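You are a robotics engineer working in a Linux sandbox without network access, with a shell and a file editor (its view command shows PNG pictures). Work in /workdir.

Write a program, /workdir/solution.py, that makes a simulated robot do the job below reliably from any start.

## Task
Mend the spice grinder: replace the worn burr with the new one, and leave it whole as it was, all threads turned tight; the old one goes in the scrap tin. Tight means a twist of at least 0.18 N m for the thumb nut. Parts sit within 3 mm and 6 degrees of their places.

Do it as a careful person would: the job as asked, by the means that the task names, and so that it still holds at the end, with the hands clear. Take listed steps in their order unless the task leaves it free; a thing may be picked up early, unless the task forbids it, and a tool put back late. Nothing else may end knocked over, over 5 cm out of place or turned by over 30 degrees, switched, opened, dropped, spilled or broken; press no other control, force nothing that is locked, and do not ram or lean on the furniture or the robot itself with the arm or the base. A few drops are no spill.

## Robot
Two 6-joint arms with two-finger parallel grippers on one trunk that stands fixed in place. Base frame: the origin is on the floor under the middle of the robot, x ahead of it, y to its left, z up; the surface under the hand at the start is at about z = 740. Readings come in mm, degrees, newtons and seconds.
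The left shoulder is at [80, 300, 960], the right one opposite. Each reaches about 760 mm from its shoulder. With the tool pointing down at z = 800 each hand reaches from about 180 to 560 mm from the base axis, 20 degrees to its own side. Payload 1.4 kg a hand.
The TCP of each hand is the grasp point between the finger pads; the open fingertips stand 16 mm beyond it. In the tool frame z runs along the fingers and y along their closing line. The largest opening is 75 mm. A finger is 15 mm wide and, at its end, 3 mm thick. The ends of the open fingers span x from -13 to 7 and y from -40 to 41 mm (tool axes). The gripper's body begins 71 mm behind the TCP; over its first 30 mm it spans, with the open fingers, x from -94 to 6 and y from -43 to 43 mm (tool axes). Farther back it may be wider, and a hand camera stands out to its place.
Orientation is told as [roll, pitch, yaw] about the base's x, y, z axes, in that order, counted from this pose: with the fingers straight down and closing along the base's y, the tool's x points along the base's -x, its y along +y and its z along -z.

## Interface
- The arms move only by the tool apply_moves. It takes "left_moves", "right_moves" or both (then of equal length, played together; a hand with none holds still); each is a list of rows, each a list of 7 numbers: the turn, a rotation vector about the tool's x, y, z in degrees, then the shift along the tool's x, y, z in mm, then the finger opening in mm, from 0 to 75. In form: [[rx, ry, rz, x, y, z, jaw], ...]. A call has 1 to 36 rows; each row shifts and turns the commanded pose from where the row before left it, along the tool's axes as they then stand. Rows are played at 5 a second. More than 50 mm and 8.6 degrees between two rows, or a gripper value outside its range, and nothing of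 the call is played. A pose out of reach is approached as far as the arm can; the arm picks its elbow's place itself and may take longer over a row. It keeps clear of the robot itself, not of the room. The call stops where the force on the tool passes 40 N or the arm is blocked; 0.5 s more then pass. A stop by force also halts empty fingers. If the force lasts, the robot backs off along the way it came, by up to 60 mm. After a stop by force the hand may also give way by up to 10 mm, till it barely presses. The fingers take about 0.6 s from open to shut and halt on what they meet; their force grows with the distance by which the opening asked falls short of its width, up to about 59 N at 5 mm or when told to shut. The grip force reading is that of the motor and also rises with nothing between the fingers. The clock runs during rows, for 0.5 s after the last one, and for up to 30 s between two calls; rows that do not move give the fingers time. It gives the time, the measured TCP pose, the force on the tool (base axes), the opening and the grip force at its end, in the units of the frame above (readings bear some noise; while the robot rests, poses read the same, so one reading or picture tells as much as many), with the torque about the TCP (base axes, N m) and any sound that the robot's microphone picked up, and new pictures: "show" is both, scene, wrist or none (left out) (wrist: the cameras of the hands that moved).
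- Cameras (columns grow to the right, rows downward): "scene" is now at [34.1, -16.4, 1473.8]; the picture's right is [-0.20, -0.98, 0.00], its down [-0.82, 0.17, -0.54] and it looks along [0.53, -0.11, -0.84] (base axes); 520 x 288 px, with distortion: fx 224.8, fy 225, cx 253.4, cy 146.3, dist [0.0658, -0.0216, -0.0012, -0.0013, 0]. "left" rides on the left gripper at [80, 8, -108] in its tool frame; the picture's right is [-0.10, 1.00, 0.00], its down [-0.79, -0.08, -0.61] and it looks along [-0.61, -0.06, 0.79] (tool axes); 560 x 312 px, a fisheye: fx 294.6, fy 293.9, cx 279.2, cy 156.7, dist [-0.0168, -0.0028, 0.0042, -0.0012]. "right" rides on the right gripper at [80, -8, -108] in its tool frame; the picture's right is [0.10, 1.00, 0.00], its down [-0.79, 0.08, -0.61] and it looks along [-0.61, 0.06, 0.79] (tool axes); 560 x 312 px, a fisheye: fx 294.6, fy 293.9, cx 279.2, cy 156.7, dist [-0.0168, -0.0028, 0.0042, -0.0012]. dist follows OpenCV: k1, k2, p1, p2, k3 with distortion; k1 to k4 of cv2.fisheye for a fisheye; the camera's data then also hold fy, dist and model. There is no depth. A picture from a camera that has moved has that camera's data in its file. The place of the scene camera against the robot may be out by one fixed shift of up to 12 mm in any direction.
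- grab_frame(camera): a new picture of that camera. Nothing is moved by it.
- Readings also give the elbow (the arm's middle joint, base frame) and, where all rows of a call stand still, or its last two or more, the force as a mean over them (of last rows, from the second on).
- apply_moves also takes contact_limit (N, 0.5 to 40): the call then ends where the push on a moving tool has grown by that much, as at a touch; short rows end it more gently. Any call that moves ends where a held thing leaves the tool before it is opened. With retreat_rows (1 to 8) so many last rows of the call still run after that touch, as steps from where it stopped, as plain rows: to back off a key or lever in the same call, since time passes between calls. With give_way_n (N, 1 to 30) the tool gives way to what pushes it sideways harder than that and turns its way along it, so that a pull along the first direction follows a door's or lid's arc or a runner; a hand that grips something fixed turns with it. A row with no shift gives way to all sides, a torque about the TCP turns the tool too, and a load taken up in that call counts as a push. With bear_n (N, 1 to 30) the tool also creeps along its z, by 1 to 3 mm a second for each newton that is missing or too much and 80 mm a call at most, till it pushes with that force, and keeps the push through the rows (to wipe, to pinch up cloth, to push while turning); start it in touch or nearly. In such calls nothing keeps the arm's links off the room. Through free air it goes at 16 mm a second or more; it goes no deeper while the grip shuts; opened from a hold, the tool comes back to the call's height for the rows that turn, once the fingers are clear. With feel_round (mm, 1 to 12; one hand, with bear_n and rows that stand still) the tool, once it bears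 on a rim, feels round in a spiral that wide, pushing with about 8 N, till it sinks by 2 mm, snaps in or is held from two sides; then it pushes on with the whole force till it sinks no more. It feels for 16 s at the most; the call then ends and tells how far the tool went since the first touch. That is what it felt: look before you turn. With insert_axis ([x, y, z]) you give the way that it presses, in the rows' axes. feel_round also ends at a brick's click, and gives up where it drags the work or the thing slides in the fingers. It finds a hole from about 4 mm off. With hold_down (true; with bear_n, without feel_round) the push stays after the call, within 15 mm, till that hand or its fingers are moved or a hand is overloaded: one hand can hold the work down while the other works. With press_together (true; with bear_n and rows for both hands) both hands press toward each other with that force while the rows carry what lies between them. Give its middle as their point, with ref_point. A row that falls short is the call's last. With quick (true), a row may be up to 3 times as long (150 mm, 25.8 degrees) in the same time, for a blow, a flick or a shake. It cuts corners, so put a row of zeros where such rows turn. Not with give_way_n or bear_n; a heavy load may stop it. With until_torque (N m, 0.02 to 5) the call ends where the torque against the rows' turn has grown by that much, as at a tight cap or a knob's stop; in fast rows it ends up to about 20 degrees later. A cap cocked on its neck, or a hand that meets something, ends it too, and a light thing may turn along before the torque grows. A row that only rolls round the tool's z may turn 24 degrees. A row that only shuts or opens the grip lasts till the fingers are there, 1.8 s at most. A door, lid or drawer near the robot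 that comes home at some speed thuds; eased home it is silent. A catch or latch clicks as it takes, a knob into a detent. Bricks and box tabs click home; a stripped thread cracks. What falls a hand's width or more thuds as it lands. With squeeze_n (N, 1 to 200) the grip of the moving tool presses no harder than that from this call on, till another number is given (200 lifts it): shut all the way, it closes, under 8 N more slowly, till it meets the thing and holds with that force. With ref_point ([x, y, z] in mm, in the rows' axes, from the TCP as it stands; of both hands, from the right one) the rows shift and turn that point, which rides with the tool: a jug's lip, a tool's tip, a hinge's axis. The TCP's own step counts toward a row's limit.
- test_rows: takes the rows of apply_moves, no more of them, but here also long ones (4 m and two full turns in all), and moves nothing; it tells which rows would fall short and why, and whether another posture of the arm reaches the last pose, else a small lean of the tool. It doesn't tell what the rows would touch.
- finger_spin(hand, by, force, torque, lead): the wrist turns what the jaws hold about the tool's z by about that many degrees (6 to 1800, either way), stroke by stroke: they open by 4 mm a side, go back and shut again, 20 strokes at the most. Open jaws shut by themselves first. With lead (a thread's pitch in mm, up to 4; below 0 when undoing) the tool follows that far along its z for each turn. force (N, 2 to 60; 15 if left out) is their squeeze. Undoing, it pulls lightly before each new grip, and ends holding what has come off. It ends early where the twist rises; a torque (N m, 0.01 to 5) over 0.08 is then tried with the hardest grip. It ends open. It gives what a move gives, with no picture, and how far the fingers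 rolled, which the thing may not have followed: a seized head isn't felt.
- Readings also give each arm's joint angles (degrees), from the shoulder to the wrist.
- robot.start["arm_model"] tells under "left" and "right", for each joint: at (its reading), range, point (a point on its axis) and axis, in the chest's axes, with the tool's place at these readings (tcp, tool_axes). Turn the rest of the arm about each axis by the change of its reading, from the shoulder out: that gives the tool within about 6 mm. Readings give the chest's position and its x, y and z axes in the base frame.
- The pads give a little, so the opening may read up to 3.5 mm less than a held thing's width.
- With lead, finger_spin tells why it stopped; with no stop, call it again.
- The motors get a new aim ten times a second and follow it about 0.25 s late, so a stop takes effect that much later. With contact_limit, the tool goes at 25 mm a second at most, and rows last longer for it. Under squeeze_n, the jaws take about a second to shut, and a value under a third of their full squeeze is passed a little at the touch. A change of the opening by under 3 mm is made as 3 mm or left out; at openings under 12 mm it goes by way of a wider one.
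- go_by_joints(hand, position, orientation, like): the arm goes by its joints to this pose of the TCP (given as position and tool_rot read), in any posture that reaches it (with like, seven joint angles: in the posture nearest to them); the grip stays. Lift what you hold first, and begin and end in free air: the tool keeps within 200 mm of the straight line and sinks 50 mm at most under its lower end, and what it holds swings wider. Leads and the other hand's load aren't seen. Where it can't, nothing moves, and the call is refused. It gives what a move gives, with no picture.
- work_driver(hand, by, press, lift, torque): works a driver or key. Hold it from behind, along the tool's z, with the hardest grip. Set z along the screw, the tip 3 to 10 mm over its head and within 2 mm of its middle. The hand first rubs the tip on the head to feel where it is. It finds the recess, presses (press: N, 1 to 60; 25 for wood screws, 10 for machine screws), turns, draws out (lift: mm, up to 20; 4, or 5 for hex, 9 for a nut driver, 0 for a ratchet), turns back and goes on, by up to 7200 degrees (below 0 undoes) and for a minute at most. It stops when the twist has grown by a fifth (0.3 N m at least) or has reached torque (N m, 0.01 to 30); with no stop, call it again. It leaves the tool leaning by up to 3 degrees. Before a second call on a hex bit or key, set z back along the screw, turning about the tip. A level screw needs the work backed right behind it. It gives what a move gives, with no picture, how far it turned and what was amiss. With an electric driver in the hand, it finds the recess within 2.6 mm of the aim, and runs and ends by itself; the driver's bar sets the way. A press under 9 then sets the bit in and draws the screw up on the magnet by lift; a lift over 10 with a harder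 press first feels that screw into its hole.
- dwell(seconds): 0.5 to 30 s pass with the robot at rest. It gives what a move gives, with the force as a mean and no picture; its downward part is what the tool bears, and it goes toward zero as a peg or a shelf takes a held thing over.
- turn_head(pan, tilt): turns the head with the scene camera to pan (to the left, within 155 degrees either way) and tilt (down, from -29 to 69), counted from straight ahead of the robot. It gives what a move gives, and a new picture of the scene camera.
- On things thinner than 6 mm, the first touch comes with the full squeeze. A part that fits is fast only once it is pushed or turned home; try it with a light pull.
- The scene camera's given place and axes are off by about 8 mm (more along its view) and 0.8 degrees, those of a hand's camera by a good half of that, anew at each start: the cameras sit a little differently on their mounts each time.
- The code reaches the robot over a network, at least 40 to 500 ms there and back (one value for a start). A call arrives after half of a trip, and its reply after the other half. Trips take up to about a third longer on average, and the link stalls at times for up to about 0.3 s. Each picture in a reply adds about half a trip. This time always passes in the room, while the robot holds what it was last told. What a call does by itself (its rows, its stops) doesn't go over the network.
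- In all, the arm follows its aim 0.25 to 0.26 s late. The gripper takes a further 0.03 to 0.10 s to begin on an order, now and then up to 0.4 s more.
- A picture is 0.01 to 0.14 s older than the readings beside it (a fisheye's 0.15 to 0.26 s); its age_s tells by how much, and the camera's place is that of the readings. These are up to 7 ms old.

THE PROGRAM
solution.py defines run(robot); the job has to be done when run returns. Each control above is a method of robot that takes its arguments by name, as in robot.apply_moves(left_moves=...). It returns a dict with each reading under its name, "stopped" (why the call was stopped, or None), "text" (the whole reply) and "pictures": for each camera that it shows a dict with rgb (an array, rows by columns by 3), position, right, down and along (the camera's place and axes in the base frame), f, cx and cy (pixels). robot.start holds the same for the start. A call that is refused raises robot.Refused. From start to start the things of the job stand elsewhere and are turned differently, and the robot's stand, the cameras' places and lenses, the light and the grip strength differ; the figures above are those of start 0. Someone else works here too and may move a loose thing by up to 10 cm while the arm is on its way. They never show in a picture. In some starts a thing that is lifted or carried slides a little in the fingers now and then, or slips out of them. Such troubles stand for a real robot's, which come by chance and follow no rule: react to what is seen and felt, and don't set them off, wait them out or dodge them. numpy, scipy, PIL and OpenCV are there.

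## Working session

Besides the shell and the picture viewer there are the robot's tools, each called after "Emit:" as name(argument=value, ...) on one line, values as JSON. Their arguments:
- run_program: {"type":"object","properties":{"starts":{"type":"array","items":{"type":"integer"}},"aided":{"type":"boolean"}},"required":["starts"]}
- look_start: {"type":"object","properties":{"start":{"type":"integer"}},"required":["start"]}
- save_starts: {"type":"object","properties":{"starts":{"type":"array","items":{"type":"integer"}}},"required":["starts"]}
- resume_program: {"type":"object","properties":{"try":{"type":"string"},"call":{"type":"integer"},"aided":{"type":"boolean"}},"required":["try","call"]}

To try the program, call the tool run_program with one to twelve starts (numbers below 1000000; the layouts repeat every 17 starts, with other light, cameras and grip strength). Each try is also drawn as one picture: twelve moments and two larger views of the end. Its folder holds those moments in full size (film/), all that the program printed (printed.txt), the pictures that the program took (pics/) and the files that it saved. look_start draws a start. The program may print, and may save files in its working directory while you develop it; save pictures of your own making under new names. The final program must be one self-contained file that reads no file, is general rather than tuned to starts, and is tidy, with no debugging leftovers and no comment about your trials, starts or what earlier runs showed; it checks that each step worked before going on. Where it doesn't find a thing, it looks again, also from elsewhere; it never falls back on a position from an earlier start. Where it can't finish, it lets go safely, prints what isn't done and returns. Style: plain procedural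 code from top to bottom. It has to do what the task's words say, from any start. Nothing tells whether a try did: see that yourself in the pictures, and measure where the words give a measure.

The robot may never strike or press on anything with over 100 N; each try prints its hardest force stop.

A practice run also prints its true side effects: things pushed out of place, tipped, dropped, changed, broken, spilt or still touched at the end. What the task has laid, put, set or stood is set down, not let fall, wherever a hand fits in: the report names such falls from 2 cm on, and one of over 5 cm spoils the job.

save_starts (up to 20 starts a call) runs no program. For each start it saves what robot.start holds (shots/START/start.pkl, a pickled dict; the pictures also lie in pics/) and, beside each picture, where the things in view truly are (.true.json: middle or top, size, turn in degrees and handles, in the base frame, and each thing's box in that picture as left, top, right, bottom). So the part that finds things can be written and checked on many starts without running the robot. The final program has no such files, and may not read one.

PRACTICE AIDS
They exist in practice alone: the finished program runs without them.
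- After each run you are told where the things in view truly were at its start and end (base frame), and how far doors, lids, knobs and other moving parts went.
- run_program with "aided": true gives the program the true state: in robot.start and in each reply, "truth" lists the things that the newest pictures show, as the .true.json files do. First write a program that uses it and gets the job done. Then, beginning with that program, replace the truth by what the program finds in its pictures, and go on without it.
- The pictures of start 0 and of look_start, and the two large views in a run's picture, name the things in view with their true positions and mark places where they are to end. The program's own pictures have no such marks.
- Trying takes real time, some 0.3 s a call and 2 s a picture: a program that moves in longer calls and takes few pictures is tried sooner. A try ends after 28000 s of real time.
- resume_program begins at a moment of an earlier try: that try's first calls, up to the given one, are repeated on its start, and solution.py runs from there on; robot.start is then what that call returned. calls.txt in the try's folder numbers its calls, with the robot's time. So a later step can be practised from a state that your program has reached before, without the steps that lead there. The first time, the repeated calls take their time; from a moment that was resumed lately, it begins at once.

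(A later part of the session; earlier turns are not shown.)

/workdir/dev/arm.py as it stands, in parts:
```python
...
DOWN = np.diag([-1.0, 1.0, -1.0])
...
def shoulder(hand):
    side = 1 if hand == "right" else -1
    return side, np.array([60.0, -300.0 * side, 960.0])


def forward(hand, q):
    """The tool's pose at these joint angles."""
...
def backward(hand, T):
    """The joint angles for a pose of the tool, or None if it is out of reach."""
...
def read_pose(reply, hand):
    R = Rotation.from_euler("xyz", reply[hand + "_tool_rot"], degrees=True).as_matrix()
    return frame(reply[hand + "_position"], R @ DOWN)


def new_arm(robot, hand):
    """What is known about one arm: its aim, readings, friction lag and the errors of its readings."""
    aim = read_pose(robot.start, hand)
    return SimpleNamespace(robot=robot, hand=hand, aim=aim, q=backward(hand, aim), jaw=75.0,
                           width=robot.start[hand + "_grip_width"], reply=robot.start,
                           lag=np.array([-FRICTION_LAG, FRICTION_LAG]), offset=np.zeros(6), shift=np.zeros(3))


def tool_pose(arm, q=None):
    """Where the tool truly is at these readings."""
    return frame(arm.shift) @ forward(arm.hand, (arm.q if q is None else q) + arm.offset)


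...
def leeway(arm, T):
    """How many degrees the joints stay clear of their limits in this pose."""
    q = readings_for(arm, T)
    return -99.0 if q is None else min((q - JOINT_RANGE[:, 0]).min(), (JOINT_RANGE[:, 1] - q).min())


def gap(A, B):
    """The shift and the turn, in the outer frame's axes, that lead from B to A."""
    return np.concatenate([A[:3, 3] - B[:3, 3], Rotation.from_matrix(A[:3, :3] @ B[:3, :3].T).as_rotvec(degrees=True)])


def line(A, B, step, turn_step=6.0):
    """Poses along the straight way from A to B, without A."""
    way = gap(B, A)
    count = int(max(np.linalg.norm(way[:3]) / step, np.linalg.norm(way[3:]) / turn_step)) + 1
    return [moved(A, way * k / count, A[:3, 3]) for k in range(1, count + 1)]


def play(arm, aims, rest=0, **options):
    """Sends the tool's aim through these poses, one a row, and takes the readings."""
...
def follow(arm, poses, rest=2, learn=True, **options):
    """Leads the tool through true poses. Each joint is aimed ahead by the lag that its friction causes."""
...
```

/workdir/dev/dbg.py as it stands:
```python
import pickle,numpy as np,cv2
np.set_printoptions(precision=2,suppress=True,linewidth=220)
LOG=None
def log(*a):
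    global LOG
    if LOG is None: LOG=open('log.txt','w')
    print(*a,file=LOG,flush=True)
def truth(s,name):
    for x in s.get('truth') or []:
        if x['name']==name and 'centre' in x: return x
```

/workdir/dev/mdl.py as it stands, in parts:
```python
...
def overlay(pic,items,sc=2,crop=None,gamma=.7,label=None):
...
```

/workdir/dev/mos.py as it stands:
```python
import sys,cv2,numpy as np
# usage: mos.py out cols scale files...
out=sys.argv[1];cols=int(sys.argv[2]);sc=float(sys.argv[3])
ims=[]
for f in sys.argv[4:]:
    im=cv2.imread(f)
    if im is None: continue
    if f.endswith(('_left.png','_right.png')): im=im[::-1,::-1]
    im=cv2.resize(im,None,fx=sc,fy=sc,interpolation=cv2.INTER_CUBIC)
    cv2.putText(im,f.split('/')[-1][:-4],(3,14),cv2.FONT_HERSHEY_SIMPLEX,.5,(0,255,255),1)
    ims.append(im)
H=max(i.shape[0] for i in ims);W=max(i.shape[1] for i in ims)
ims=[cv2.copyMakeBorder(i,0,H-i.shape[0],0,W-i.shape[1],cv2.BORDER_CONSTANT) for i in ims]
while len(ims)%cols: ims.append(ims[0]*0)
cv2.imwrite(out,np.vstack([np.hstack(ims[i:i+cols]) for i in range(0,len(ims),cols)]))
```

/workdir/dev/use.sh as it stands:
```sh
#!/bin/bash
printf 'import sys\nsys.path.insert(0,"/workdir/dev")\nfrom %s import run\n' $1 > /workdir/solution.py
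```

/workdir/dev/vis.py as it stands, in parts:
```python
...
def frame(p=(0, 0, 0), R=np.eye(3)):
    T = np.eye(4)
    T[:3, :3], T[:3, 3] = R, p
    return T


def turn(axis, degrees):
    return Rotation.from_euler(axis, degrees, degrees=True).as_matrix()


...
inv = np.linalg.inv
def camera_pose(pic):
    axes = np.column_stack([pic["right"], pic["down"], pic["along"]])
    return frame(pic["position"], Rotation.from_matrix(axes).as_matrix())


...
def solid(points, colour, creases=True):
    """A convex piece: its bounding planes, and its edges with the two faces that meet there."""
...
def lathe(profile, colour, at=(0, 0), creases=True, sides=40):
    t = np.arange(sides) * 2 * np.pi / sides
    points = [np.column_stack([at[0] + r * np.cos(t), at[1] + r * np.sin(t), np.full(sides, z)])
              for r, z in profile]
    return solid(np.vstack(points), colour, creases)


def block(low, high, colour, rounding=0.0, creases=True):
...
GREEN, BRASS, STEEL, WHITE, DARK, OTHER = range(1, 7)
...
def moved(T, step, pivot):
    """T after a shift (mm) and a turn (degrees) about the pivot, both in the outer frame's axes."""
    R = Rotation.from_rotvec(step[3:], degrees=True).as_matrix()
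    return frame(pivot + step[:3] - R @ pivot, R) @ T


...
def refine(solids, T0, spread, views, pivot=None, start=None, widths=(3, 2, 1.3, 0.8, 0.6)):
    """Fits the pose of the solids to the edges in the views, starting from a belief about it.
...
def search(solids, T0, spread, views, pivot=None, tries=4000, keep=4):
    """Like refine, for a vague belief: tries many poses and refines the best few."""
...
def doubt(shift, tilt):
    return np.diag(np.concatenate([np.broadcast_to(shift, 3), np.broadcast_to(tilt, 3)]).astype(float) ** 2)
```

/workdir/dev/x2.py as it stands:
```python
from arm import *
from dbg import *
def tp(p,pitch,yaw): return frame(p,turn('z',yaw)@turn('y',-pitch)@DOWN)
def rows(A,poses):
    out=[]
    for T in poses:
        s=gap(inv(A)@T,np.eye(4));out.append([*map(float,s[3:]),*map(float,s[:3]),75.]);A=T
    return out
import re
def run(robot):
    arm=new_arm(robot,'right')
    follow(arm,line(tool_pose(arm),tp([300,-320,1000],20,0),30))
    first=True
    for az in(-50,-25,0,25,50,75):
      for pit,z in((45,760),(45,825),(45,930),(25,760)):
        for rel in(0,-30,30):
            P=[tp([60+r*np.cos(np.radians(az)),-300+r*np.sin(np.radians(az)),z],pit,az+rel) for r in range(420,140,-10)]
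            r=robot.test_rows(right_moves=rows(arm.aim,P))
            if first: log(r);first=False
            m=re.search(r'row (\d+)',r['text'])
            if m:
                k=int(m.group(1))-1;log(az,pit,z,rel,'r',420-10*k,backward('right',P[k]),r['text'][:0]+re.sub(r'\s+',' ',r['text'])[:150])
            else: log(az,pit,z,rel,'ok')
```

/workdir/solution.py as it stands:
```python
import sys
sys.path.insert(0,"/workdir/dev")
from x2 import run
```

```bash
cd /workdir
cat > dev/parts.py <<'E'
from arm import *

TABLE = 740.0
SEAT = dict(burr=72.0, ring=72.0, hopper=78.0, crank=152.0, nut=166.0)
SHAFT_TOP = 176.0


def finger(side, slider):
    tip = [(7.1, 0, 16), (7.1, 2.8, 16), (-5.5, 0, 16.3), (-5.5, 2, 16.3)]
    middle = [(7.1, 0, -9.7), (7.1, 7, -9.7), (-24.1, 0, -9.7), (-24.1, 2, -9.7)]
    root = [(7.1, 0, -51.4), (7.1, 23.9, -51.4), (-51, 0, -51.4), (-51, 2, -51.4)]
    mount = [(x, y, z) for x in (7.2, -60) for y in (0, 25) for z in (-51, -72)]
    pieces = [(tip + middle, DARK), (middle + root, DARK), (mount, None)]
    if slider:
        pieces.append(([(x, y, z) for x in (7, -20) for y in (-34.7, 20.6) for z in (-62.6, -75)], DARK))
    return [solid(np.array(points) * [1, side, 1], colour, False) for points, colour in pieces]


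FINGERS = {1: finger(1, False), -1: finger(-1, True)}
PALM = [block((-94, -45, -130), (6, 45, -71.5), None)]


def shifted(piece, by):
    planes = piece["planes"].copy()
    planes[:, 3] -= planes[:, :3] @ by
    return dict(piece, a=piece["a"] + by, b=piece["b"] + by, middle=piece["middle"] + by, planes=planes)


def gripper(width):
    return PALM + [shifted(piece, np.array([0, side * width / 2, 0])) for side in FINGERS for piece in FINGERS[side]]


BASE = [block((-62, -62, 2.4), (62, 62, 14.4), GREEN, 4),
        block((-49.6, -49.6, 13.4), (49.6, 49.6, 64.4), OTHER, creases=False),
        block((-55.3, -55.3, 63.4), (55.3, 55.3, 72), GREEN, 4.1),
        lathe([(26.9, 72), (26.9, 77.5)], GREEN, creases=False),
        block((-8, -75, 15), (8, -50, 45), None)]
BASE += [lathe([(3.8, 72), (3.5, 73)], BRASS, (x, y), False, 16) for x in (-42.5, 42.5) for y in (-42.5, 42.5)]
SHAPE = dict(
    hopper=[lathe([(26.85, -0.5), (26.85, 25.8)], BRASS, creases=False),
            lathe([(26.85, 25.8), (45, 55.9)], BRASS),
            lathe([(9.6, 42), (9.6, 74.1)], BRASS)],
    crank=[block((-10.8, -10.8, 0), (10.8, 10.8, 14.1), GREEN),
           block((5, -5.9, 0.2), (75.8, 5.9, 5.8), GREEN, 1.5),
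           lathe([(6, 5.8), (10.8, 22), (11.5, 27), (11.2, 32), (9.5, 34.8), (6.5, 36)], None, (68.5, 0), False, 24)],
    nut=[lathe([(7.6, 0), (7.6, 6)], BRASS, creases=False), lathe([(12.8, 5), (12.8, 17)], BRASS)],
    ring=[lathe([(23, 0), (23, 30)], STEEL)],
    burr=[lathe([(15, 0), (16.5, 4), (16.5, 8), (14, 16), (8.5, 24)], WHITE, creases=False)])


def grinder_with(names):
    return BASE + [shifted(piece, np.array([0, 0, SEAT[name]])) for name in names for piece in SHAPE[name]]
E
cat > dev/see.py <<'E'
from parts import *
from scipy.optimize import least_squares
from dbg import *
import dbg


def tool_at(p, pitch, yaw):
    """The tool's pose with the closing line level and the fingers leaning ahead by pitch."""
    return frame(p, turn("z", yaw) @ turn("y", -pitch) @ DOWN)


def bearing(arm, p):
    d = np.asarray(p)[:2] - shoulder(arm.hand)[1][:2]
    return np.degrees(np.arctan2(d[1], d[0]))


def yaw_of(T):
    return np.degrees(np.arctan2(-T[0, 1], T[1, 1]))


def sweep(arm, A, B, step=35):
    """Poses from A to B on a way that curves round the arm's base."""
    base, swing = shoulder(arm.hand)[1], bearing(arm, B[:3, 3]) - bearing(arm, A[:3, 3])
    back = moved(B, np.array([0, 0, 0, 0, 0, -swing]), base)
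    way, count = gap(back, A), len(line(A, B, step))
    return [moved(moved(A, way * k / count, A[:3, 3]), np.array([0, 0, 0, 0, 0, swing * k / count]), base)
            for k in range(1, count + 1)]


def reachable(arm, T, margin=4):
    eye = (T @ arm.eye)[:3, 3]
    return leeway(arm, T) > margin and (eye[0] > 200 or eye[2] > 960)


def look(arm):
    """A view from the hand's camera."""
    pic = arm.robot.grab_frame(camera=arm.hand)["pictures"][arm.hand]
    tool = tool_pose(arm)
    view = pic, tool @ arm.eye, [(gripper(arm.width), tool)]
    dbg.keep(arm, view)
    return view


def find_camera_mount(arm):
    """Finds how the hand's camera truly sits from where the fingers show in its pictures."""
    nominal = inv(read_pose(arm.robot.start, arm.hand)) @ camera_pose(arm.robot.start["pictures"][arm.hand])
    arm.eye = nominal
    spread, pivot, T = doubt([6, 4, 7], 0.3), nominal[:3, 3], np.eye(4)
    for arm.jaw, fit in ((75, search), (20, refine), (48, refine)):
        play(arm, [], 4)
        pic = look(arm)[0]
        T, share, spread = fit(gripper(arm.width), T, spread, [(pic, nominal, [])], pivot)
        log('mount', arm.width, share, gap(inv(T) @ nominal, nominal), np.sqrt(np.diag(spread)))
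    arm.eye, arm.jaw = inv(T) @ nominal, 75


def fit_arm(arm, sightings, grinder):
    """Fits the errors of the arm's readings and the grinder's place to where the camera saw the grinder."""
    def unpack(x):
        arm.offset = x[:6]
        arm.shift = forward(arm.hand, home)[:3, 3] - forward(arm.hand, home + x[:6])[:3, 3] + x[6:9]
        return frame([x[9], x[10], TABLE], turn("z", x[11]))

    def misses(x):
        G = unpack(x)
        out = [x[:9] / [0.7, 1.0, 1.0, 4, 3, 3, 3, 3, 8]]
        for q, seen, weight in sightings:
            tool = tool_pose(arm, q)
            step = gap(G, tool @ seen)
            step[:3] += np.cross(np.radians(step[3:]), tool[:3, 3] - G[:3, 3])
            out.append(weight @ step)
        return np.concatenate(out)

    home = backward(arm.hand, tool_at([380, -300, 880], 0, 0))
    start = np.concatenate([arm.offset, np.zeros(3), grinder[:2, 3], [yaw_of(grinder)]])
    fit = least_squares(misses, start, loss="soft_l1", f_scale=2)
    log('fit_arm', fit.x, 'sd', np.sqrt(np.diag(inv(fit.jac.T @ fit.jac))), 'res', np.abs(fit.fun[9:]).reshape(-1, 6).max(1))
    return unpack(fit.x)


SURVEY = [(20, 0, 50, 250), (30, -45, 30, 225), (30, 45, 30, 225), (10, 0, 0, 235), (45, 0, 70, 200),
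          (45, 35, 115, 110), (30, 0, 125, 90), (45, -35, 115, 110), (25, -35, 125, 100)]


def survey(arm, grinder):
    """Looks at the grinder from several sides to learn its place and the errors of the arm's readings."""
    shape, sightings = grinder_with(["hopper", "crank", "nut"]), []
    for pitch, side, back, height in SURVEY:
        yaw = bearing(arm, grinder[:3, 3]) + side
        T = tool_at(grinder[:3, 3] + turn("z", yaw) @ [-back, 0, height], pitch, yaw)
        if not reachable(arm, T):
            continue
        follow(arm, sweep(arm, tool_pose(arm), T), rest=5)
        view, tool = look(arm), tool_pose(arm)
        spread = doubt(10, 3.5) if not sightings else doubt(4, 1.5)
        seen, share, spread = search(shape, grinder, spread, [view], tool[:3, 3])
        dbg.draw(view, [(shape, seen)], 'survey %.2f' % share)
        log('survey', share, gap(seen, grinder), np.sqrt(np.diag(spread)))
        if share > 0.4:
            sightings.append((arm.q, inv(tool) @ seen, np.linalg.cholesky(inv(spread + doubt(0.5, 0.15))).T))
            grinder = fit_arm(arm, sightings, grinder)
    return grinder
E
cat >> dev/dbg.py <<'E'
N=[0,0];CTX={}
def keep(arm,view):
    N[0]+=1;pic=view[0];pic['n']=N[0]
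    pickle.dump(dict(pic=dict(pic),C=view[1],tool=view[2][0][1],width=arm.width,q=arm.q,t=arm.reply['t'],truth=arm.reply.get('truth'),ctx=dict(CTX)),open('v%03d.pkl'%N[0],'wb'))
    cv2.imwrite('v%03d_right.png'%N[0],pic['rgb'][:,:,::-1])
def draw(view,items,label=''):
    import mdl
    N[1]+=1
    im=mdl.overlay(view[0],[(s,T,view,c) for (s,T),c in zip(items,[(0,255,255),(255,0,255),(0,255,0),(255,255,0)])],label='v%d %s'%(view[0].get('n',0),label))
    cv2.imwrite('o%03d.jpg'%N[1],im)
def tr(s):
    return ' | '.join('%s %s y%d t%d'%(x['name'].split()[-1][:4],[int(v) for v in x['centre']],x['yaw'],x['tilt']) for x in s.get('truth') or [] if 'centre' in x and x['name'].split()[-1] not in('leaflet','tin','board'))
E
cat > dev/x3.py <<'E'
from see import *
def settle(arm,T,tol=.7):
    for i in range(4):
        e=gap(tool_pose(arm),T)
        if np.linalg.norm(e[:3])<tol and np.linalg.norm(e[3:])<.5: break
        follow(arm,[T],rest=3)
    log('settle',i,gap(tool_pose(arm),T))
def state(arm,tag):
    r=arm.reply;log('%.1f'%r['t'],tag,'w',arm.width,r['right_finger_force'],'F',r.get('right_mean force'),'T',r['right_ft_torque'],r['stopped'],[l for l in r['text'].split('\n') if 'sound' in l or 'heard' in l])
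def seen(arm,tag):
    r=arm.robot.apply_moves(right_moves=[[0,0,0,0,0,0,float(arm.jaw)]],show='both');log(tag,tr(r))
def begin(robot):
    arm=new_arm(robot,'right')
    n=truth(robot.start,'thumb nut');G=frame([*n['centre'][:2],TABLE],turn('z',n['yaw']))
    p=tool_pose(arm)[:3,3]
    follow(arm,line(tool_pose(arm),tool_at([p[0]-20,p[1],990],20,0),30),rest=4,learn=False)
    find_camera_mount(arm)
    G=survey(arm,G)
    return arm,G
def run(robot):
    arm,G=begin(robot)
    az=bearing(arm,G[:3,3]);shape=grinder_with(['hopper','crank','nut'])
    def nut_pose(yaw,up=0): return tool_at(G[:3,3]+turn('z',yaw)@[-4,0,186+up],25,yaw)
    follow(arm,line(tool_pose(arm),frame([0,0,150])@tool_pose(arm),30)+sweep(arm,frame([0,0,150])@tool_pose(arm),nut_pose(az-60,30)),rest=4)
    for k in range(8):
        arm.jaw=40
        if k==0:
            v=look(arm);T,sh,cov=refine(shape,G,doubt(1.5,.4),[v],tool_pose(arm)[:3,3]);dbg.draw(v,[(shape,T)]);log(sh,gap(T,G))
            follow(arm,line(tool_pose(arm),nut_pose(az-60),6),rest=3)
        settle(arm,nut_pose(az-60))
        v=look(arm);T,sh,cov=refine(shape,G,doubt(1.5,.6),[v],tool_pose(arm)[:3,3]);dbg.draw(v,[(shape,T)]);log(sh,gap(T,G))
        arm.jaw=0;play(arm,[],1,squeeze_n=40);state(arm,'grip');seen(arm,'')
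        for a in range(-60,60,30):
            follow(arm,[nut_pose(az+a+d) for d in range(5,31,5)],rest=2,learn=False);state(arm,'turn');log(gap(tool_pose(arm),nut_pose(az+a+30)))
            if k==0: seen(arm,'')
        look(arm)
        arm.jaw=40;play(arm,[],1);state(arm,'open');seen(arm,'')
        follow(arm,[nut_pose(az+a) for a in range(54,-61,-6)],rest=3)
E
dev/use.sh x3
```

```text
(no output)
```

Emit:
run_program(starts=[0], aided=true)

```text
start 0: the program ran to its end; ended at 214 s after 129 calls; force stops 0; side effects: none; picture: runs/008_start0/film.png
truly, at the start (base frame, mm): spice grinder base middle [418.0, -255.0, 828.0], turned -116.0 degrees; new burr middle [411.0, -535.0, 762.0], turned -35.0 degrees; grinding ring middle [424.0, -258.0, 827.0], turned -116.0 degrees; brass hopper middle [424.0, -258.0, 855.0], turned -116.0 degrees; grinder crank middle [408.0, -289.0, 910.0], turned -116.0 degrees; thumb nut middle [424.0, -258.0, 914.0], turned -116.0 degrees; worn burr middle [424.0, -258.0, 824.0], turned -116.0 degrees; scrap tin top [545.0, 88.0, 744.0], turned -108.0 degrees; spares board middle [454.0, -485.0, 745.0], turned -86.0 degrees; scrap tin middle [545.0, 88.0, 754.0], turned -108.0 degrees; spice grinder leaflet middle [708.0, -267.0, 873.0], turned -91.0 degrees
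truly, at the end (base frame, mm): spice grinder base middle [418.0, -255.0, 828.0], turned -116.0 degrees; new burr middle [411.0, -535.0, 762.0], turned -35.0 degrees; grinding ring middle [424.0, -258.0, 827.0], turned -116.0 degrees; brass hopper middle [424.0, -258.0, 855.0], turned -116.0 degrees; grinder crank middle [407.0, -289.0, 908.0], turned -116.0 degrees; thumb nut middle [424.0, -258.0, 917.0], turned 119.0 degrees; worn burr middle [424.0, -258.0, 824.0], turned -116.0 degrees; scrap tin top [545.0, 88.0, 744.0], turned -108.0 degrees; scrap tin middle [545.0, 88.0, 754.0], turned -108.0 degrees; spares board middle [454.0, -485.0, 745.0], turned -86.0 degrees; spice grinder leaflet middle [708.0, -267.0, 873.0], turned -91.0 degrees
```

```bash
cd /workdir && cut -c1-260 runs/008_start0/log.txt | head -90
```

```text
mount 75.0 0.7003251221383741 [-0.05 -6.01 -2.78 -0.27 -0.24  0.15] [0.25 0.26 0.2  0.09 0.16 0.12]
mount 19.6 0.5749430226457279 [-0.11 -5.8  -2.83 -0.24 -0.22  0.24] [0.22 0.22 0.17 0.07 0.14 0.1 ]
mount 47.6 0.7008244073980319 [-0.18 -5.77 -2.88 -0.24 -0.17  0.27] [0.2  0.2  0.14 0.06 0.12 0.09]
survey 0.8641290264571467 [-28.61  -8.33 -14.52  -1.59   6.53   0.88] [0.58 0.5  0.54 0.18 0.22 0.29]
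fit_arm [  -0.     -0.27   -0.31   -6.07   -0.75    0.34    0.     -0.      1.33  422.77 -255.82 -115.13] sd [0.7  0.98 1.   1.41 1.35 2.71 3.   3.   1.71 3.89 4.07 3.11] res [0.07]
survey 0.8362373206105056 [-0.18 -0.46  0.31 -0.08  0.11 -0.2 ] [0.49 0.39 0.39 0.21 0.3  0.3 ]
fit_arm [   0.     -0.07   -0.28   -6.36   -0.74    0.48   -0.      0.      0.86  423.27 -255.75 -115.37] sd [0.7  0.64 0.94 1.06 0.36 0.7  3.   3.   0.88 3.47 3.15 1.04] res [0.31 0.27]
survey 0.7929410268300654 [ 1.03 -1.37  0.42  0.04 -0.15 -0.43] [0.38 0.5  0.42 0.29 0.22 0.49]
fit_arm [  -0.     -0.42    0.14   -6.35   -0.59    0.8     0.      0.      1.33  423.48 -256.67 -115.77] sd [0.7  0.48 0.88 0.95 0.2  0.34 3.   3.   0.6  3.29 3.09 0.81] res [0.67 0.38 0.98]
survey 0.8460272268319851 [-0.32  0.08  1.24 -0.04  0.13  0.02] [0.45 0.35 0.52 0.19 0.2  0.32]
fit_arm [  -0.01   -0.06   -0.09   -6.51   -0.6     0.8     0.      0.      0.78  423.78 -256.34 -115.75] sd [0.7  0.38 0.66 0.76 0.16 0.32 3.   3.   0.44 3.24 3.08 0.79] res [0.56 0.55 1.67 0.76]
survey 0.8353035054807323 [0.33 1.49 0.21 0.07 0.05 0.17] [0.53 0.53 0.25 0.12 0.18 0.35]
fit_arm [  -0.01   -0.12    0.16   -6.71   -0.55    0.84    0.      0.      0.81  424.09 -256.2  -115.79] sd [0.7  0.23 0.48 0.48 0.16 0.26 3.   3.   0.42 3.11 3.07 0.77] res [0.61 0.33 2.01 0.75 1.78]
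survey 0.7789525981353604 [-1.01 -0.23  0.18 -0.01  0.06 -0.02] [0.37 0.39 0.27 0.12 0.13 0.23]
fit_arm [  -0.01   -0.2    -0.02   -6.44   -0.58    0.79   -0.      0.      0.88  423.71 -256.27 -115.75] sd [0.7  0.2  0.25 0.23 0.13 0.2  3.   3.   0.38 3.06 3.06 0.74] res [0.7  0.27 1.79 0.99 1.99 0.4 ]
survey 0.7987607065645529 [-0.56  1.48 -0.17  0.2   0.15  0.06] [0.47 0.55 0.39 0.15 0.19 0.28]
fit_arm [  -0.01   -0.3     0.11   -6.48   -0.52    0.89   -0.      0.      1.02  423.7  -256.25 -115.86] sd [0.7  0.19 0.22 0.2  0.11 0.17 3.   3.   0.36 3.06 3.06 0.73] res [0.63 0.41 1.95 1.21 1.63 0.43 1.3 ]
0.8044605281309698 [ 0.6  -1.86  0.66 -0.06 -0.13 -0.21]
settle 3 [ 0.16 -0.17 -0.4   0.01 -0.13 -0.02]
0.8215215688223407 [-0.03 -0.81 -0.11 -0.08 -0.1  -0.15]
46.9 grip w 24.9 34.2 F [3.43, 1.12, 1.44] T [-0.03, 0.05, -0.06] None []
 base [418, -255, 828] y-116 t0 | burr [411, -535, 762] y-35 t0 | ring [424, -258, 827] y-116 t0 | hopp [424, -258, 855] y-116 t0 | cran [408, -289, 910] y-116 t0 | nut [424, -258, 914] y-116 t0 | burr [424, -258, 824] y-116 t0
50.0 turn w 24.9 34.7 F [4.31, 1.08, 1.17] T [0.16, -0.17, -0.14] None []
[-0.44 -0.92 -0.41 -0.2   0.23 -0.49]
 base [418, -255, 828] y-116 t0 | burr [411, -535, 762] y-35 t0 | ring [424, -258, 827] y-116 t0 | hopp [424, -258, 855] y-116 t0 | cran [408, -289, 910] y-116 t0 | nut [424, -258, 915] y-87 t0 | burr [424, -258, 824] y-116 t0
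53.2 turn w 24.9 34.8 F [4.45, 0.85, 1.64] T [0.1, -0.03, -0.06] None []
[-0.64 -0.98 -0.42 -0.28  0.08 -0.22]
 base [418, -255, 828] y-116 t0 | burr [411, -535, 762] y-35 t0 | ring [424, -258, 827] y-116 t0 | hopp [424, -258, 855] y-116 t0 | cran [408, -289, 910] y-116 t0 | nut [424, -258, 915] y-57 t0 | burr [424, -258, 824] y-116 t0
56.3 turn w 24.9 35.1 F [-5.18, 0.28, -0.11] T [-0.02, 0.08, -0.1] None []
[-0.14 -1.14  0.21 -0.26 -0.04 -0.3 ]
 base [418, -255, 828] y-116 t0 | burr [411, -535, 762] y-35 t0 | ring [424, -258, 827] y-116 t0 | hopp [424, -258, 855] y-116 t0 | cran [408, -289, 910] y-116 t1 | nut [424, -258, 915] y-27 t0 | burr [424, -258, 824] y-116 t0
59.5 turn w 24.9 34.8 F [-5.18, 0.17, 0.24] T [0.02, 0.24, -0.1] None []
[ 0.11 -0.93  0.3  -0.81  0.11 -0.48]
 base [418, -255, 828] y-116 t0 | burr [411, -535, 762] y-35 t0 | ring [424, -258, 827] y-116 t0 | hopp [424, -258, 855] y-116 t0 | cran [409, -289, 910] y-115 t1 | nut [424, -258, 915] y2 t0 | burr [424, -258, 824] y-116 t0
61.4 open w 39.8 0.1 F [-4.6, 0.42, -1.05] T [-0.07, 0.01, -0.08] None []
 base [418, -255, 828] y-116 t0 | burr [411, -535, 762] y-35 t0 | ring [424, -258, 827] y-116 t0 | hopp [424, -258, 855] y-116 t0 | cran [409, -289, 910] y-115 t1 | nut [424, -258, 915] y2 t0 | burr [424, -258, 824] y-116 t0
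settle 2 [-0.15  0.17 -0.65 -0.05 -0.06  0.03]
0.7934668128592889 [-0.13  0.84  0.46  0.08 -0.1  -0.22]
72.1 grip w 24.9 34.5 F [2.47, 0.41, 0.12] T [-0.04, 0.04, 0.05] None []
 base [418, -255, 828] y-116 t0 | burr [411, -535, 762] y-35 t0 | ring [424, -258, 827] y-116 t0 | hopp [424, -258, 855] y-116 t0 | cran [409, -289, 910] y-115 t1 | nut [424, -258, 915] y2 t0 | burr [424, -258, 824] y-116 t0
75.2 turn w 24.9 34.6 F [5.03, 0.82, 1.47] T [0.15, 0.06, -0.12] None []
[-0.23 -0.81 -0.8  -0.25  0.45 -0.23]
77.4 turn w 24.9 35.3 F [4.7, 0.46, 1.54] T [0.17, -0.05, -0.11] None []
[-0.32 -0.29 -0.97 -0.45  0.36 -0.61]
79.7 turn w 24.9 34.9 F [-5.34, 0.04, 0.1] T [0.03, 0.14, -0.13] None []
[ 0.07 -0.89 -0.34 -0.44  0.07 -0.35]
81.9 turn w 24.9 34.9 F [-5.18, 0.45, -0.02] T [-0.06, 0.18, -0.08] None []
[ 0.11 -1.08 -0.56 -0.64  0.03 -0.46]
83.0 open w 39.8 0.1 F [-5.14, 0.62, -1.28] T [-0.02, -0.05, -0.1] None []
 base [418, -255, 828] y-116 t0 | burr [411, -535, 762] y-35 t0 | ring [424, -258, 827] y-116 t0 | hopp [424, -258, 855] y-116 t0 | cran [408, -289, 909] y-115 t2 | nut [424, -258, 915] y121 t0 | burr [424, -258, 824] y-116 t0
settle 1 [ 0.27  0.45 -0.18  0.09  0.07  0.05]
0.7392801214591719 [-1.09  0.55  0.76  0.34  0.23 -1.05]
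92.3 grip w 24.9 34.4 F [-4.88, -1.11, -0.68] T [0.05, -0.31, 0.0] None []
 base [418, -255, 828] y-116 t0 | burr [411, -535, 762] y-35 t0 | ring [424, -258, 827] y-116 t0 | hopp [424, -258, 855] y-116 t0 | cran [408, -289, 909] y-115 t2 | nut [424, -258, 915] y121 t0 | burr [424, -258, 824] y-116 t0
95.5 turn w 24.9 34.6 F [4.4, 1.36, 1.02] T [0.09, -0.2, -0.16] None []
[-0.95 -0.86 -0.74 -0.39  0.21 -0.59]
97.7 turn w 24.9 33.8 F [5.07, 0.59, 1.98] T [0.0, -0.03, -0.13] None []
[-1.   -0.95 -0.52 -0.41  0.47 -0.37]
99.9 turn w 24.9 34.7 F [-6.14, 0.14, 0.05] T [0.04, -0.02, -0.11] None []
[-0.62 -1.27  0.21 -0.6   0.18 -0.6 ]
102.1 turn w 24.9 33.9 F [-5.95, 0.37, 0.16] T [0.02, 0.12, -0.05] None []
[ 0.02 -1.37 -0.05 -0.78  0.19 -0.44]
103.3 open w 39.8 0.1 F [-4.46, 0.71, -1.21] T [-0.09, 0.01, -0.02] None []
 base [418, -255, 828] y-116 t0 | burr [411, -535, 762] y-35 t0 | ring [424, -258, 827] y-116 t0 | hopp [424, -258, 855] y-116 t0 | cran [408, -290, 909] y-115 t3 | nut [424, -258, 915] y-121 t0 | burr [424, -258, 824] y-116 t0
settle 0 [ 0.39  0.11  0.1   0.17  0.13 -0.04]
0.657052723412924 [-1.34  1.97  1.18  0.56  0.31 -1.5 ]
111.1 grip w 24.9 35.3 F [-3.48, -1.82, -0.38] T [0.05, 0.15, 0.03] None []
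 base [418, -255, 828] y-116 t0 | burr [411, -535, 762] y-35 t0 | ring [424, -258, 827] y-116 t0 | hopp [424, -258, 855] y-116 t0 | cran [408, -290, 909] y-115 t3 | nut [424, -258, 915] y-121 t0 | burr [424, -258, 824] y-116 t0
114.3 turn w 24.9 34.8 F [4.72, 0.97, 1.09] T [0.1, 0.08, -0.11] None []
[ 0.26 -0.93 -0.5  -0.21  0.23 -0.39]
116.6 turn w 24.9 34.9 F [4.74, 0.53, 1.61] T [0.12, 0.02, -0.12] None []
[-0.14 -0.64 -0.23 -0.33  0.08 -0.56]
118.8 turn w 24.6 34.5 F [-5.64, -0.09, 0.15] T [0.06, 0.12, -0.08] None []
[ 0.24 -0.58  0.02 -0.3  -0.22 -0.67]
121.0 turn w 24.6 34.6 F [-5.64, 0.39, 0.06] T [-0.14, 0.12, -0.07] None []
[ 0.21 -0.85  0.05 -0.72  0.15 -0.13]
122.2 open w 39.8 0.0 F [-5.19, 0.87, -1.35] T [-0.05, -0.02, -0.03] None []
 base [418, -255, 828] y-116 t0 | burr [411, -535, 762] y-35 t0 | ring [424, -258, 827] y-116 t0 | hopp [424, -258, 855] y-116 t0 | cran [408, -290, 908] y-116 t4 | nut [424, -258, 916] y-1 t0 | burr [424, -258, 824] y-116 t0
settle 2 [-0.14  0.04  0.64  0.02  0.    0.04]
0.5681012979347095 [-1.57  2.11  0.99  0.47  0.25 -0.98]
133.0 grip w 24.9 33.3 F [3.69, 0.89, 1.23] T [0.03, 0.06, -0.01] None []
 base [418, -255, 828] y-116 t0 | burr [411, -535, 762] y-35 t0 | ring [424, -258, 827] y-116 t0 | hopp [424, -258, 855] y-116 t0 | cran [408, -290, 908] y-116 t4 | nut [424, -258, 916] y-1 t0 | burr [424, -258, 824] y-116 t0
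136.2 turn w 24.9 32.8 F [4.19, 1.44, 1.65] T [0.11, -0.16, -0.1] None []
[-0.07 -1.1   0.32 -0.3  -0.13 -0.82]
138.4 turn w 24.6 33.2 F [4.8, 0.53, 1.98] T [0.13, 0.05, -0.13] None []
[-0.06 -0.55  0.47 -0.2  -0.11 -0.62]
140.6 turn w 24.6 33.7 F [-4.88, -0.23, 0.06] T [0.12, 0.14, -0.12] None []
[ 0.34 -0.28  1.2  -0.24 -0.17 -0.53]
142.9 turn w 24.6 33.2 F [-5.46, 0.42, -0.05] T [0.03, 0.23, -0.11] None []
[ 0.37 -0.18  0.99 -0.3  -0.22 -0.56]
```

```bash
cd /workdir && cut -c1-260 runs/008_start0/log.txt | tail -n +91 | grep -v turn; python3 dev/mos.py /tmp/m.png 3 1.0 runs/008_start0/v0{11,12,13,18,19,26,27}_right.png; ls runs/008_start0
```

```text
144.1 open w 39.8 0.1 F [-5.13, 0.72, -0.78] T [-0.06, -0.02, -0.01] None []
 base [418, -255, 828] y-116 t0 | burr [411, -535, 762] y-35 t0 | ring [424, -258, 827] y-116 t0 | hopp [424, -258, 855] y-116 t0 | cran [407, -289, 908] y-116 t5 | nut [424, -258, 916] y118 t0 | burr [424, -258, 824] y-116 t0
settle 1 [ 0.57 -0.08  0.07  0.09 -0.06 -0.11]
0.5226012678764712 [-1.03  1.16  1.36  0.23  0.23 -0.42]
153.3 grip w 24.6 35.1 F [-0.83, -0.92, -0.93] T [-0.01, 0.18, 0.0] None []
 base [418, -255, 828] y-116 t0 | burr [411, -535, 762] y-35 t0 | ring [424, -258, 827] y-116 t0 | hopp [424, -258, 855] y-116 t0 | cran [407, -289, 908] y-116 t5 | nut [424, -258, 916] y118 t0 | burr [424, -258, 824] y-116 t0
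[-0.07 -0.8  -0.07 -0.22 -0.08 -0.47]
[-0.06 -0.88  0.22 -0.2  -0.21 -0.62]
[ 0.14  0.05  0.5  -0.23 -0.17 -0.53]
[ 0.28 -0.64  0.54 -0.21 -0.19 -0.31]
164.4 open w 39.8 0.0 F [-4.71, 0.67, -1.16] T [0.01, -0.02, -0.02] None []
 base [418, -255, 828] y-116 t0 | burr [411, -535, 762] y-35 t0 | ring [424, -258, 827] y-116 t0 | hopp [424, -258, 855] y-116 t0 | cran [407, -289, 908] y-116 t5 | nut [424, -258, 916] y-122 t0 | burr [424, -258, 824] y-116 t0
settle 3 [-1.04  0.39 -0.61 -0.09  0.28  0.12]
0.47037819278241705 [-1.92  0.96  1.9   0.29  0.47 -0.55]
178.0 grip w 24.9 34.4 F [-4.17, -1.23, -0.52] T [-0.08, -0.09, -0.03] None []
 base [418, -255, 828] y-116 t0 | burr [411, -535, 762] y-35 t0 | ring [424, -258, 827] y-116 t0 | hopp [424, -258, 855] y-116 t0 | cran [407, -289, 908] y-116 t5 | nut [424, -258, 916] y-122 t0 | burr [424, -258, 824] y-116 t0
[-1.43 -0.48 -1.01 -0.23  0.45 -0.33]
[-1.81 -0.31 -0.87 -0.25  0.39 -0.72]
[-1.21 -1.49 -0.11 -0.51  0.24 -0.76]
[-0.49 -2.23 -0.16 -0.78 -0.02 -0.51]
189.1 open w 39.8 0.1 F [-5.59, 0.4, -1.68] T [-0.05, 0.0, -0.07] None []
 base [418, -255, 828] y-116 t0 | burr [411, -535, 762] y-35 t0 | ring [424, -258, 827] y-116 t0 | hopp [424, -258, 855] y-116 t0 | cran [408, -290, 908] y-116 t5 | nut [424, -258, 917] y-1 t0 | burr [424, -258, 824] y-116 t0
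settle 0 [-0.51  0.42  0.11  0.3   0.13  0.02]
0.5411678000804576 [-0.26  0.11  0.82 -0.12 -0.05 -0.05]
197.1 grip w 24.9 34.0 F [-4.82, -2.06, -0.63] T [0.08, 0.02, 0.05] None []
 base [418, -255, 828] y-116 t0 | burr [411, -535, 762] y-35 t0 | ring [424, -258, 827] y-116 t0 | hopp [424, -258, 855] y-116 t0 | cran [408, -290, 908] y-116 t5 | nut [424, -258, 917] y-1 t0 | burr [424, -258, 824] y-116 t0
[-0.26 -0.36 -0.66 -0.22  0.06 -0.8 ]
[-0.25 -0.57 -0.53 -0.12 -0.1  -0.58]
[-0.05 -0.62 -0.13 -0.16 -0.11 -0.59]
[ 0.08 -0.52 -0.   -0.24 -0.06 -0.48]
208.3 open w 39.8 0.1 F [-5.56, 0.45, -1.56] T [-0.06, -0.01, -0.07] None []
 base [418, -255, 828] y-116 t0 | burr [411, -535, 762] y-35 t0 | ring [424, -258, 827] y-116 t0 | hopp [424, -258, 855] y-116 t0 | cran [407, -289, 908] y-116 t5 | nut [424, -258, 917] y119 t0 | burr [424, -258, 824] y-116 t0
calls.txt
film
film.png
log.txt
o001.jpg
o002.jpg
o003.jpg
o004.jpg
o005.jpg
o006.jpg
o007.jpg
o008.jpg
o009.jpg
o010.jpg
o011.jpg
o012.jpg
o013.jpg
o014.jpg
o015.jpg
o016.jpg
pics
printed.txt
solution.py
v001.pkl
v001_right.png
v002.pkl
v002_right.png
v003.pkl
v003_right.png
v004.pkl
v004_right.png
v005.pkl
v005_right.png
v006.pkl
v006_right.png
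v007.pkl
v007_right.png
v008.pkl
v008_right.png
v009.pkl
v009_right.png
v010.pkl
v010_right.png
v011.pkl
v011_right.png
v012.pkl
v012_right.png
v013.pkl
v013_right.png
v014.pkl
v014_right.png
v015.pkl
v015_right.png
v016.pkl
v016_right.png
v017.pkl
v017_right.png
v018.pkl
v018_right.png
v019.pkl
v019_right.png
v020.pkl
v020_right.png
v021.pkl
v021_right.png
v022.pkl
v022_right.png
v023.pkl
v023_right.png
v024.pkl
v024_right.png
v025.pkl
v025_right.png
v026.pkl
v026_right.png
v027.pkl
v027_right.png
```

View /tmp/m.png

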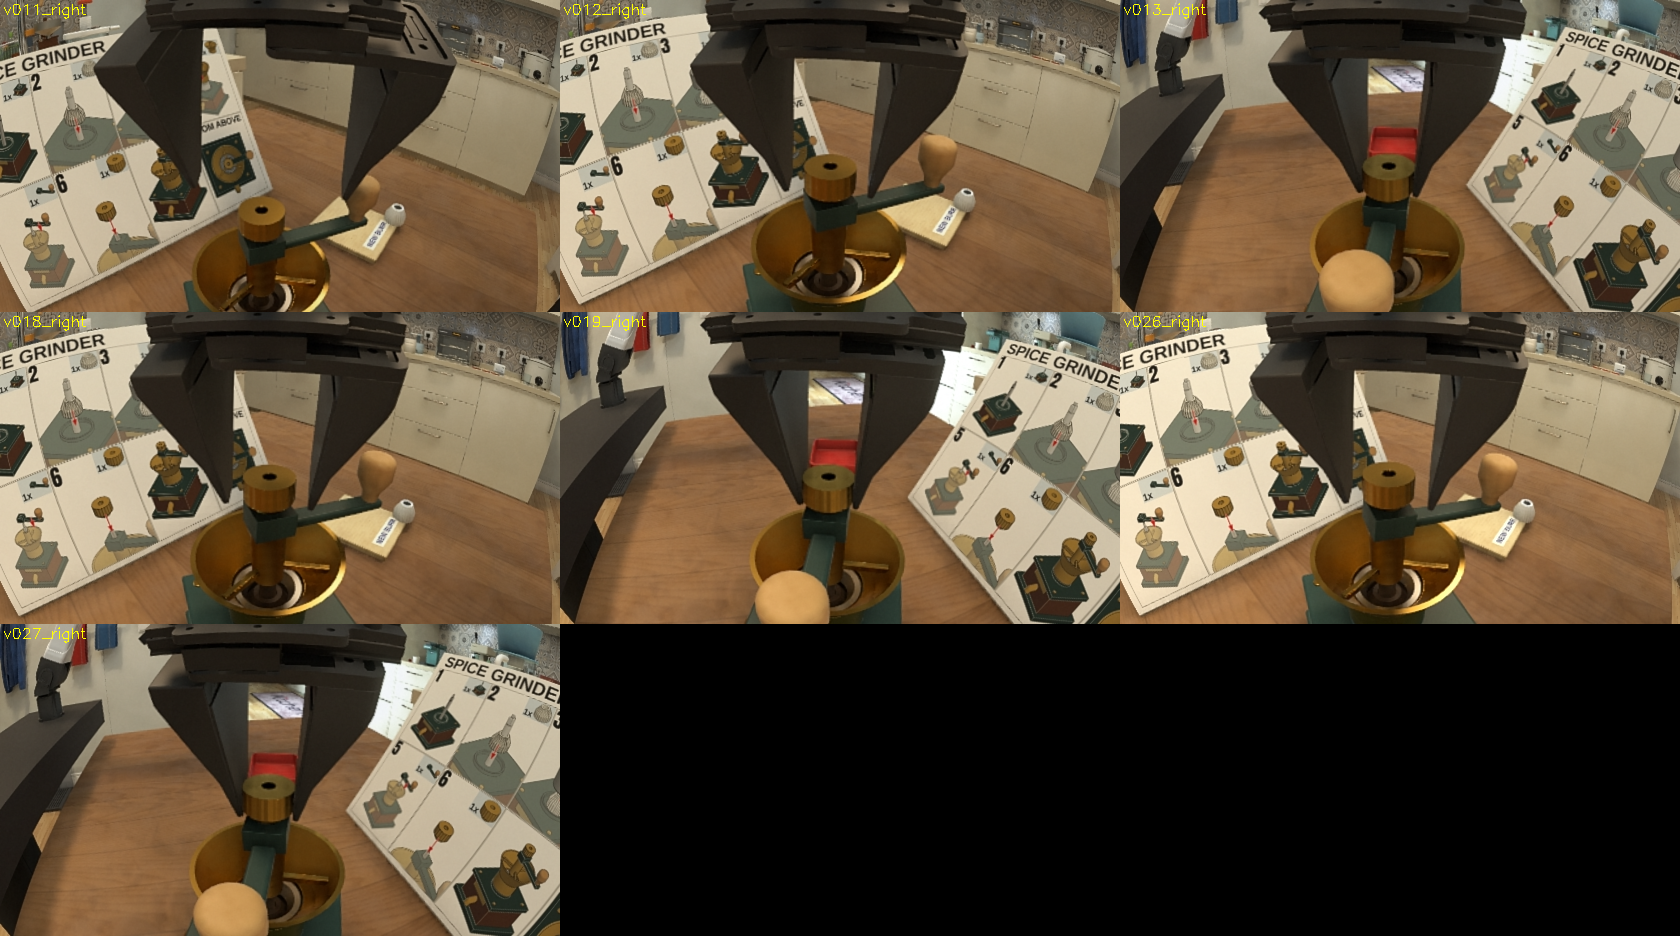

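```bash
cd /workdir && head -5 runs/008_start0/calls.txt | cut -c1-200; tail -3 runs/008_start0/calls.txt | cut -c1-200
cat >> dev/dbg.py <<'E'
class Counting:
    def __init__(s,robot,n=0): s._r=robot;s.n=n;s.start=robot.start;s.Refused=robot.Refused
    def __getattr__(s,k):
        f=getattr(s._r,k)
        def g(**kw):
            s.n+=1;return f(**kw)
        return g
def checkpoint(name,arm,*more):
    r=arm.robot;arm.robot=None;rep=arm.reply;arm.reply={k:v for k,v in rep.items() if k!='pictures'}
    pickle.dump((r.n,N,arm,more),open('cp_%s.pkl'%name,'wb'));arm.robot=r;log('CHECKPOINT',name,'call',r.n)
def restore(robot,f):
    n,NN,arm,more=pickle.load(open(f,'rb'));arm.robot=Counting(robot,n);N[:]=NN
    return (arm,*more)
E
cat > dev/x4.py <<'E'
from x3 import *
def run(robot):
    robot=Counting(robot)
    arm,G=begin(robot)
    az=bearing(arm,G[:3,3]);rise=0
    def nut_pose(yaw,up=0): return tool_at(G[:3,3]+turn('z',yaw)@[-4,0,186+rise+up],25,yaw)
    follow(arm,line(tool_pose(arm),frame([0,0,150])@tool_pose(arm),30)+sweep(arm,frame([0,0,150])@tool_pose(arm),nut_pose(az-70,30)),rest=4)
    arm.jaw=40
    follow(arm,line(tool_pose(arm),nut_pose(az-70),6),rest=3)
    for k in range(32):
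        arm.jaw=0;play(arm,[],1,squeeze_n=40)
        follow(arm,[nut_pose(az+a,(a+70)/360) for a in range(-63,71,7)],rest=2,learn=False);state(arm,'turn %d'%k)
        rise+=140/360
        if k>=7:
            follow(arm,[nut_pose(az+70,u) for u in (1,2,3,4,5)],rest=2,learn=False);state(arm,'lift');log(gap(tool_pose(arm),nut_pose(az+70)));look(arm)
            r=robot.grab_frame(camera='right');log(tr(r))
            if truth(r,'thumb nut')['centre'][2]>914.5+rise+2: break
            follow(arm,[nut_pose(az+70,u) for u in (3,1,0)],rest=1,learn=False)
        arm.jaw=40;play(arm,[],1)
        follow(arm,[nut_pose(az+a) for a in range(63,-71,-7)],rest=3)
    follow(arm,[nut_pose(az+70,u) for u in range(8,40,4)],rest=3);look(arm);seen(arm,'')
    follow(arm,[nut_pose(az+a,36) for a in range(63,-1,-7)],rest=3);look(arm);seen(arm,'')
    checkpoint('nutoff',arm,G)
E
dev/use.sh x4
```

```text
1 2.2 s apply_moves
2 3.6 s apply_moves
3 3.7 s grab_frame
4 5.8 s apply_moves
5 6.0 s grab_frame
127 208.3 s apply_moves
128 209.1 s apply_moves
129 214.4 s apply_moves
```

Emit:
run_program(starts=[0], aided=true)

```text
start 0: the program ran to its end; ended at 282 s after 126 calls; force stops 0; side effects: sm nut is still touched; picture: runs/009_start0/film.png
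truly, at the start (base frame, mm): spice grinder base middle [418.0, -255.0, 828.0], turned -116.0 degrees; new burr middle [411.0, -535.0, 762.0], turned -35.0 degrees; grinding ring middle [424.0, -258.0, 827.0], turned -116.0 degrees; brass hopper middle [424.0, -258.0, 855.0], turned -116.0 degrees; grinder crank middle [408.0, -289.0, 910.0], turned -116.0 degrees; thumb nut middle [424.0, -258.0, 914.0], turned -116.0 degrees; worn burr middle [424.0, -258.0, 824.0], turned -116.0 degrees; scrap tin top [545.0, 88.0, 744.0], turned -108.0 degrees; spares board middle [454.0, -485.0, 745.0], turned -86.0 degrees; scrap tin middle [545.0, 88.0, 754.0], turned -108.0 degrees; spice grinder leaflet middle [708.0, -267.0, 873.0], turned -91.0 degrees
truly, at the end (base frame, mm): spice grinder base middle [418.0, -255.0, 828.0], turned -116.0 degrees; new burr middle [411.0, -535.0, 762.0], turned -35.0 degrees; grinding ring middle [423.0, -258.0, 827.0], turned -116.0 degrees; brass hopper middle [423.0, -258.0, 855.0], turned -116.0 degrees; grinder crank middle [407.0, -289.0, 908.0], turned -116.0 degrees; thumb nut middle [422.0, -258.0, 953.0], turned -106.0 degrees; worn burr middle [423.0, -258.0, 824.0], turned -116.0 degrees; scrap tin top [545.0, 88.0, 744.0], turned -108.0 degrees; scrap tin middle [545.0, 88.0, 754.0], turned -108.0 degrees; spice grinder leaflet middle [708.0, -267.0, 873.0], turned -91.0 degrees; spares board middle [454.0, -485.0, 745.0], turned -86.0 degrees
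```

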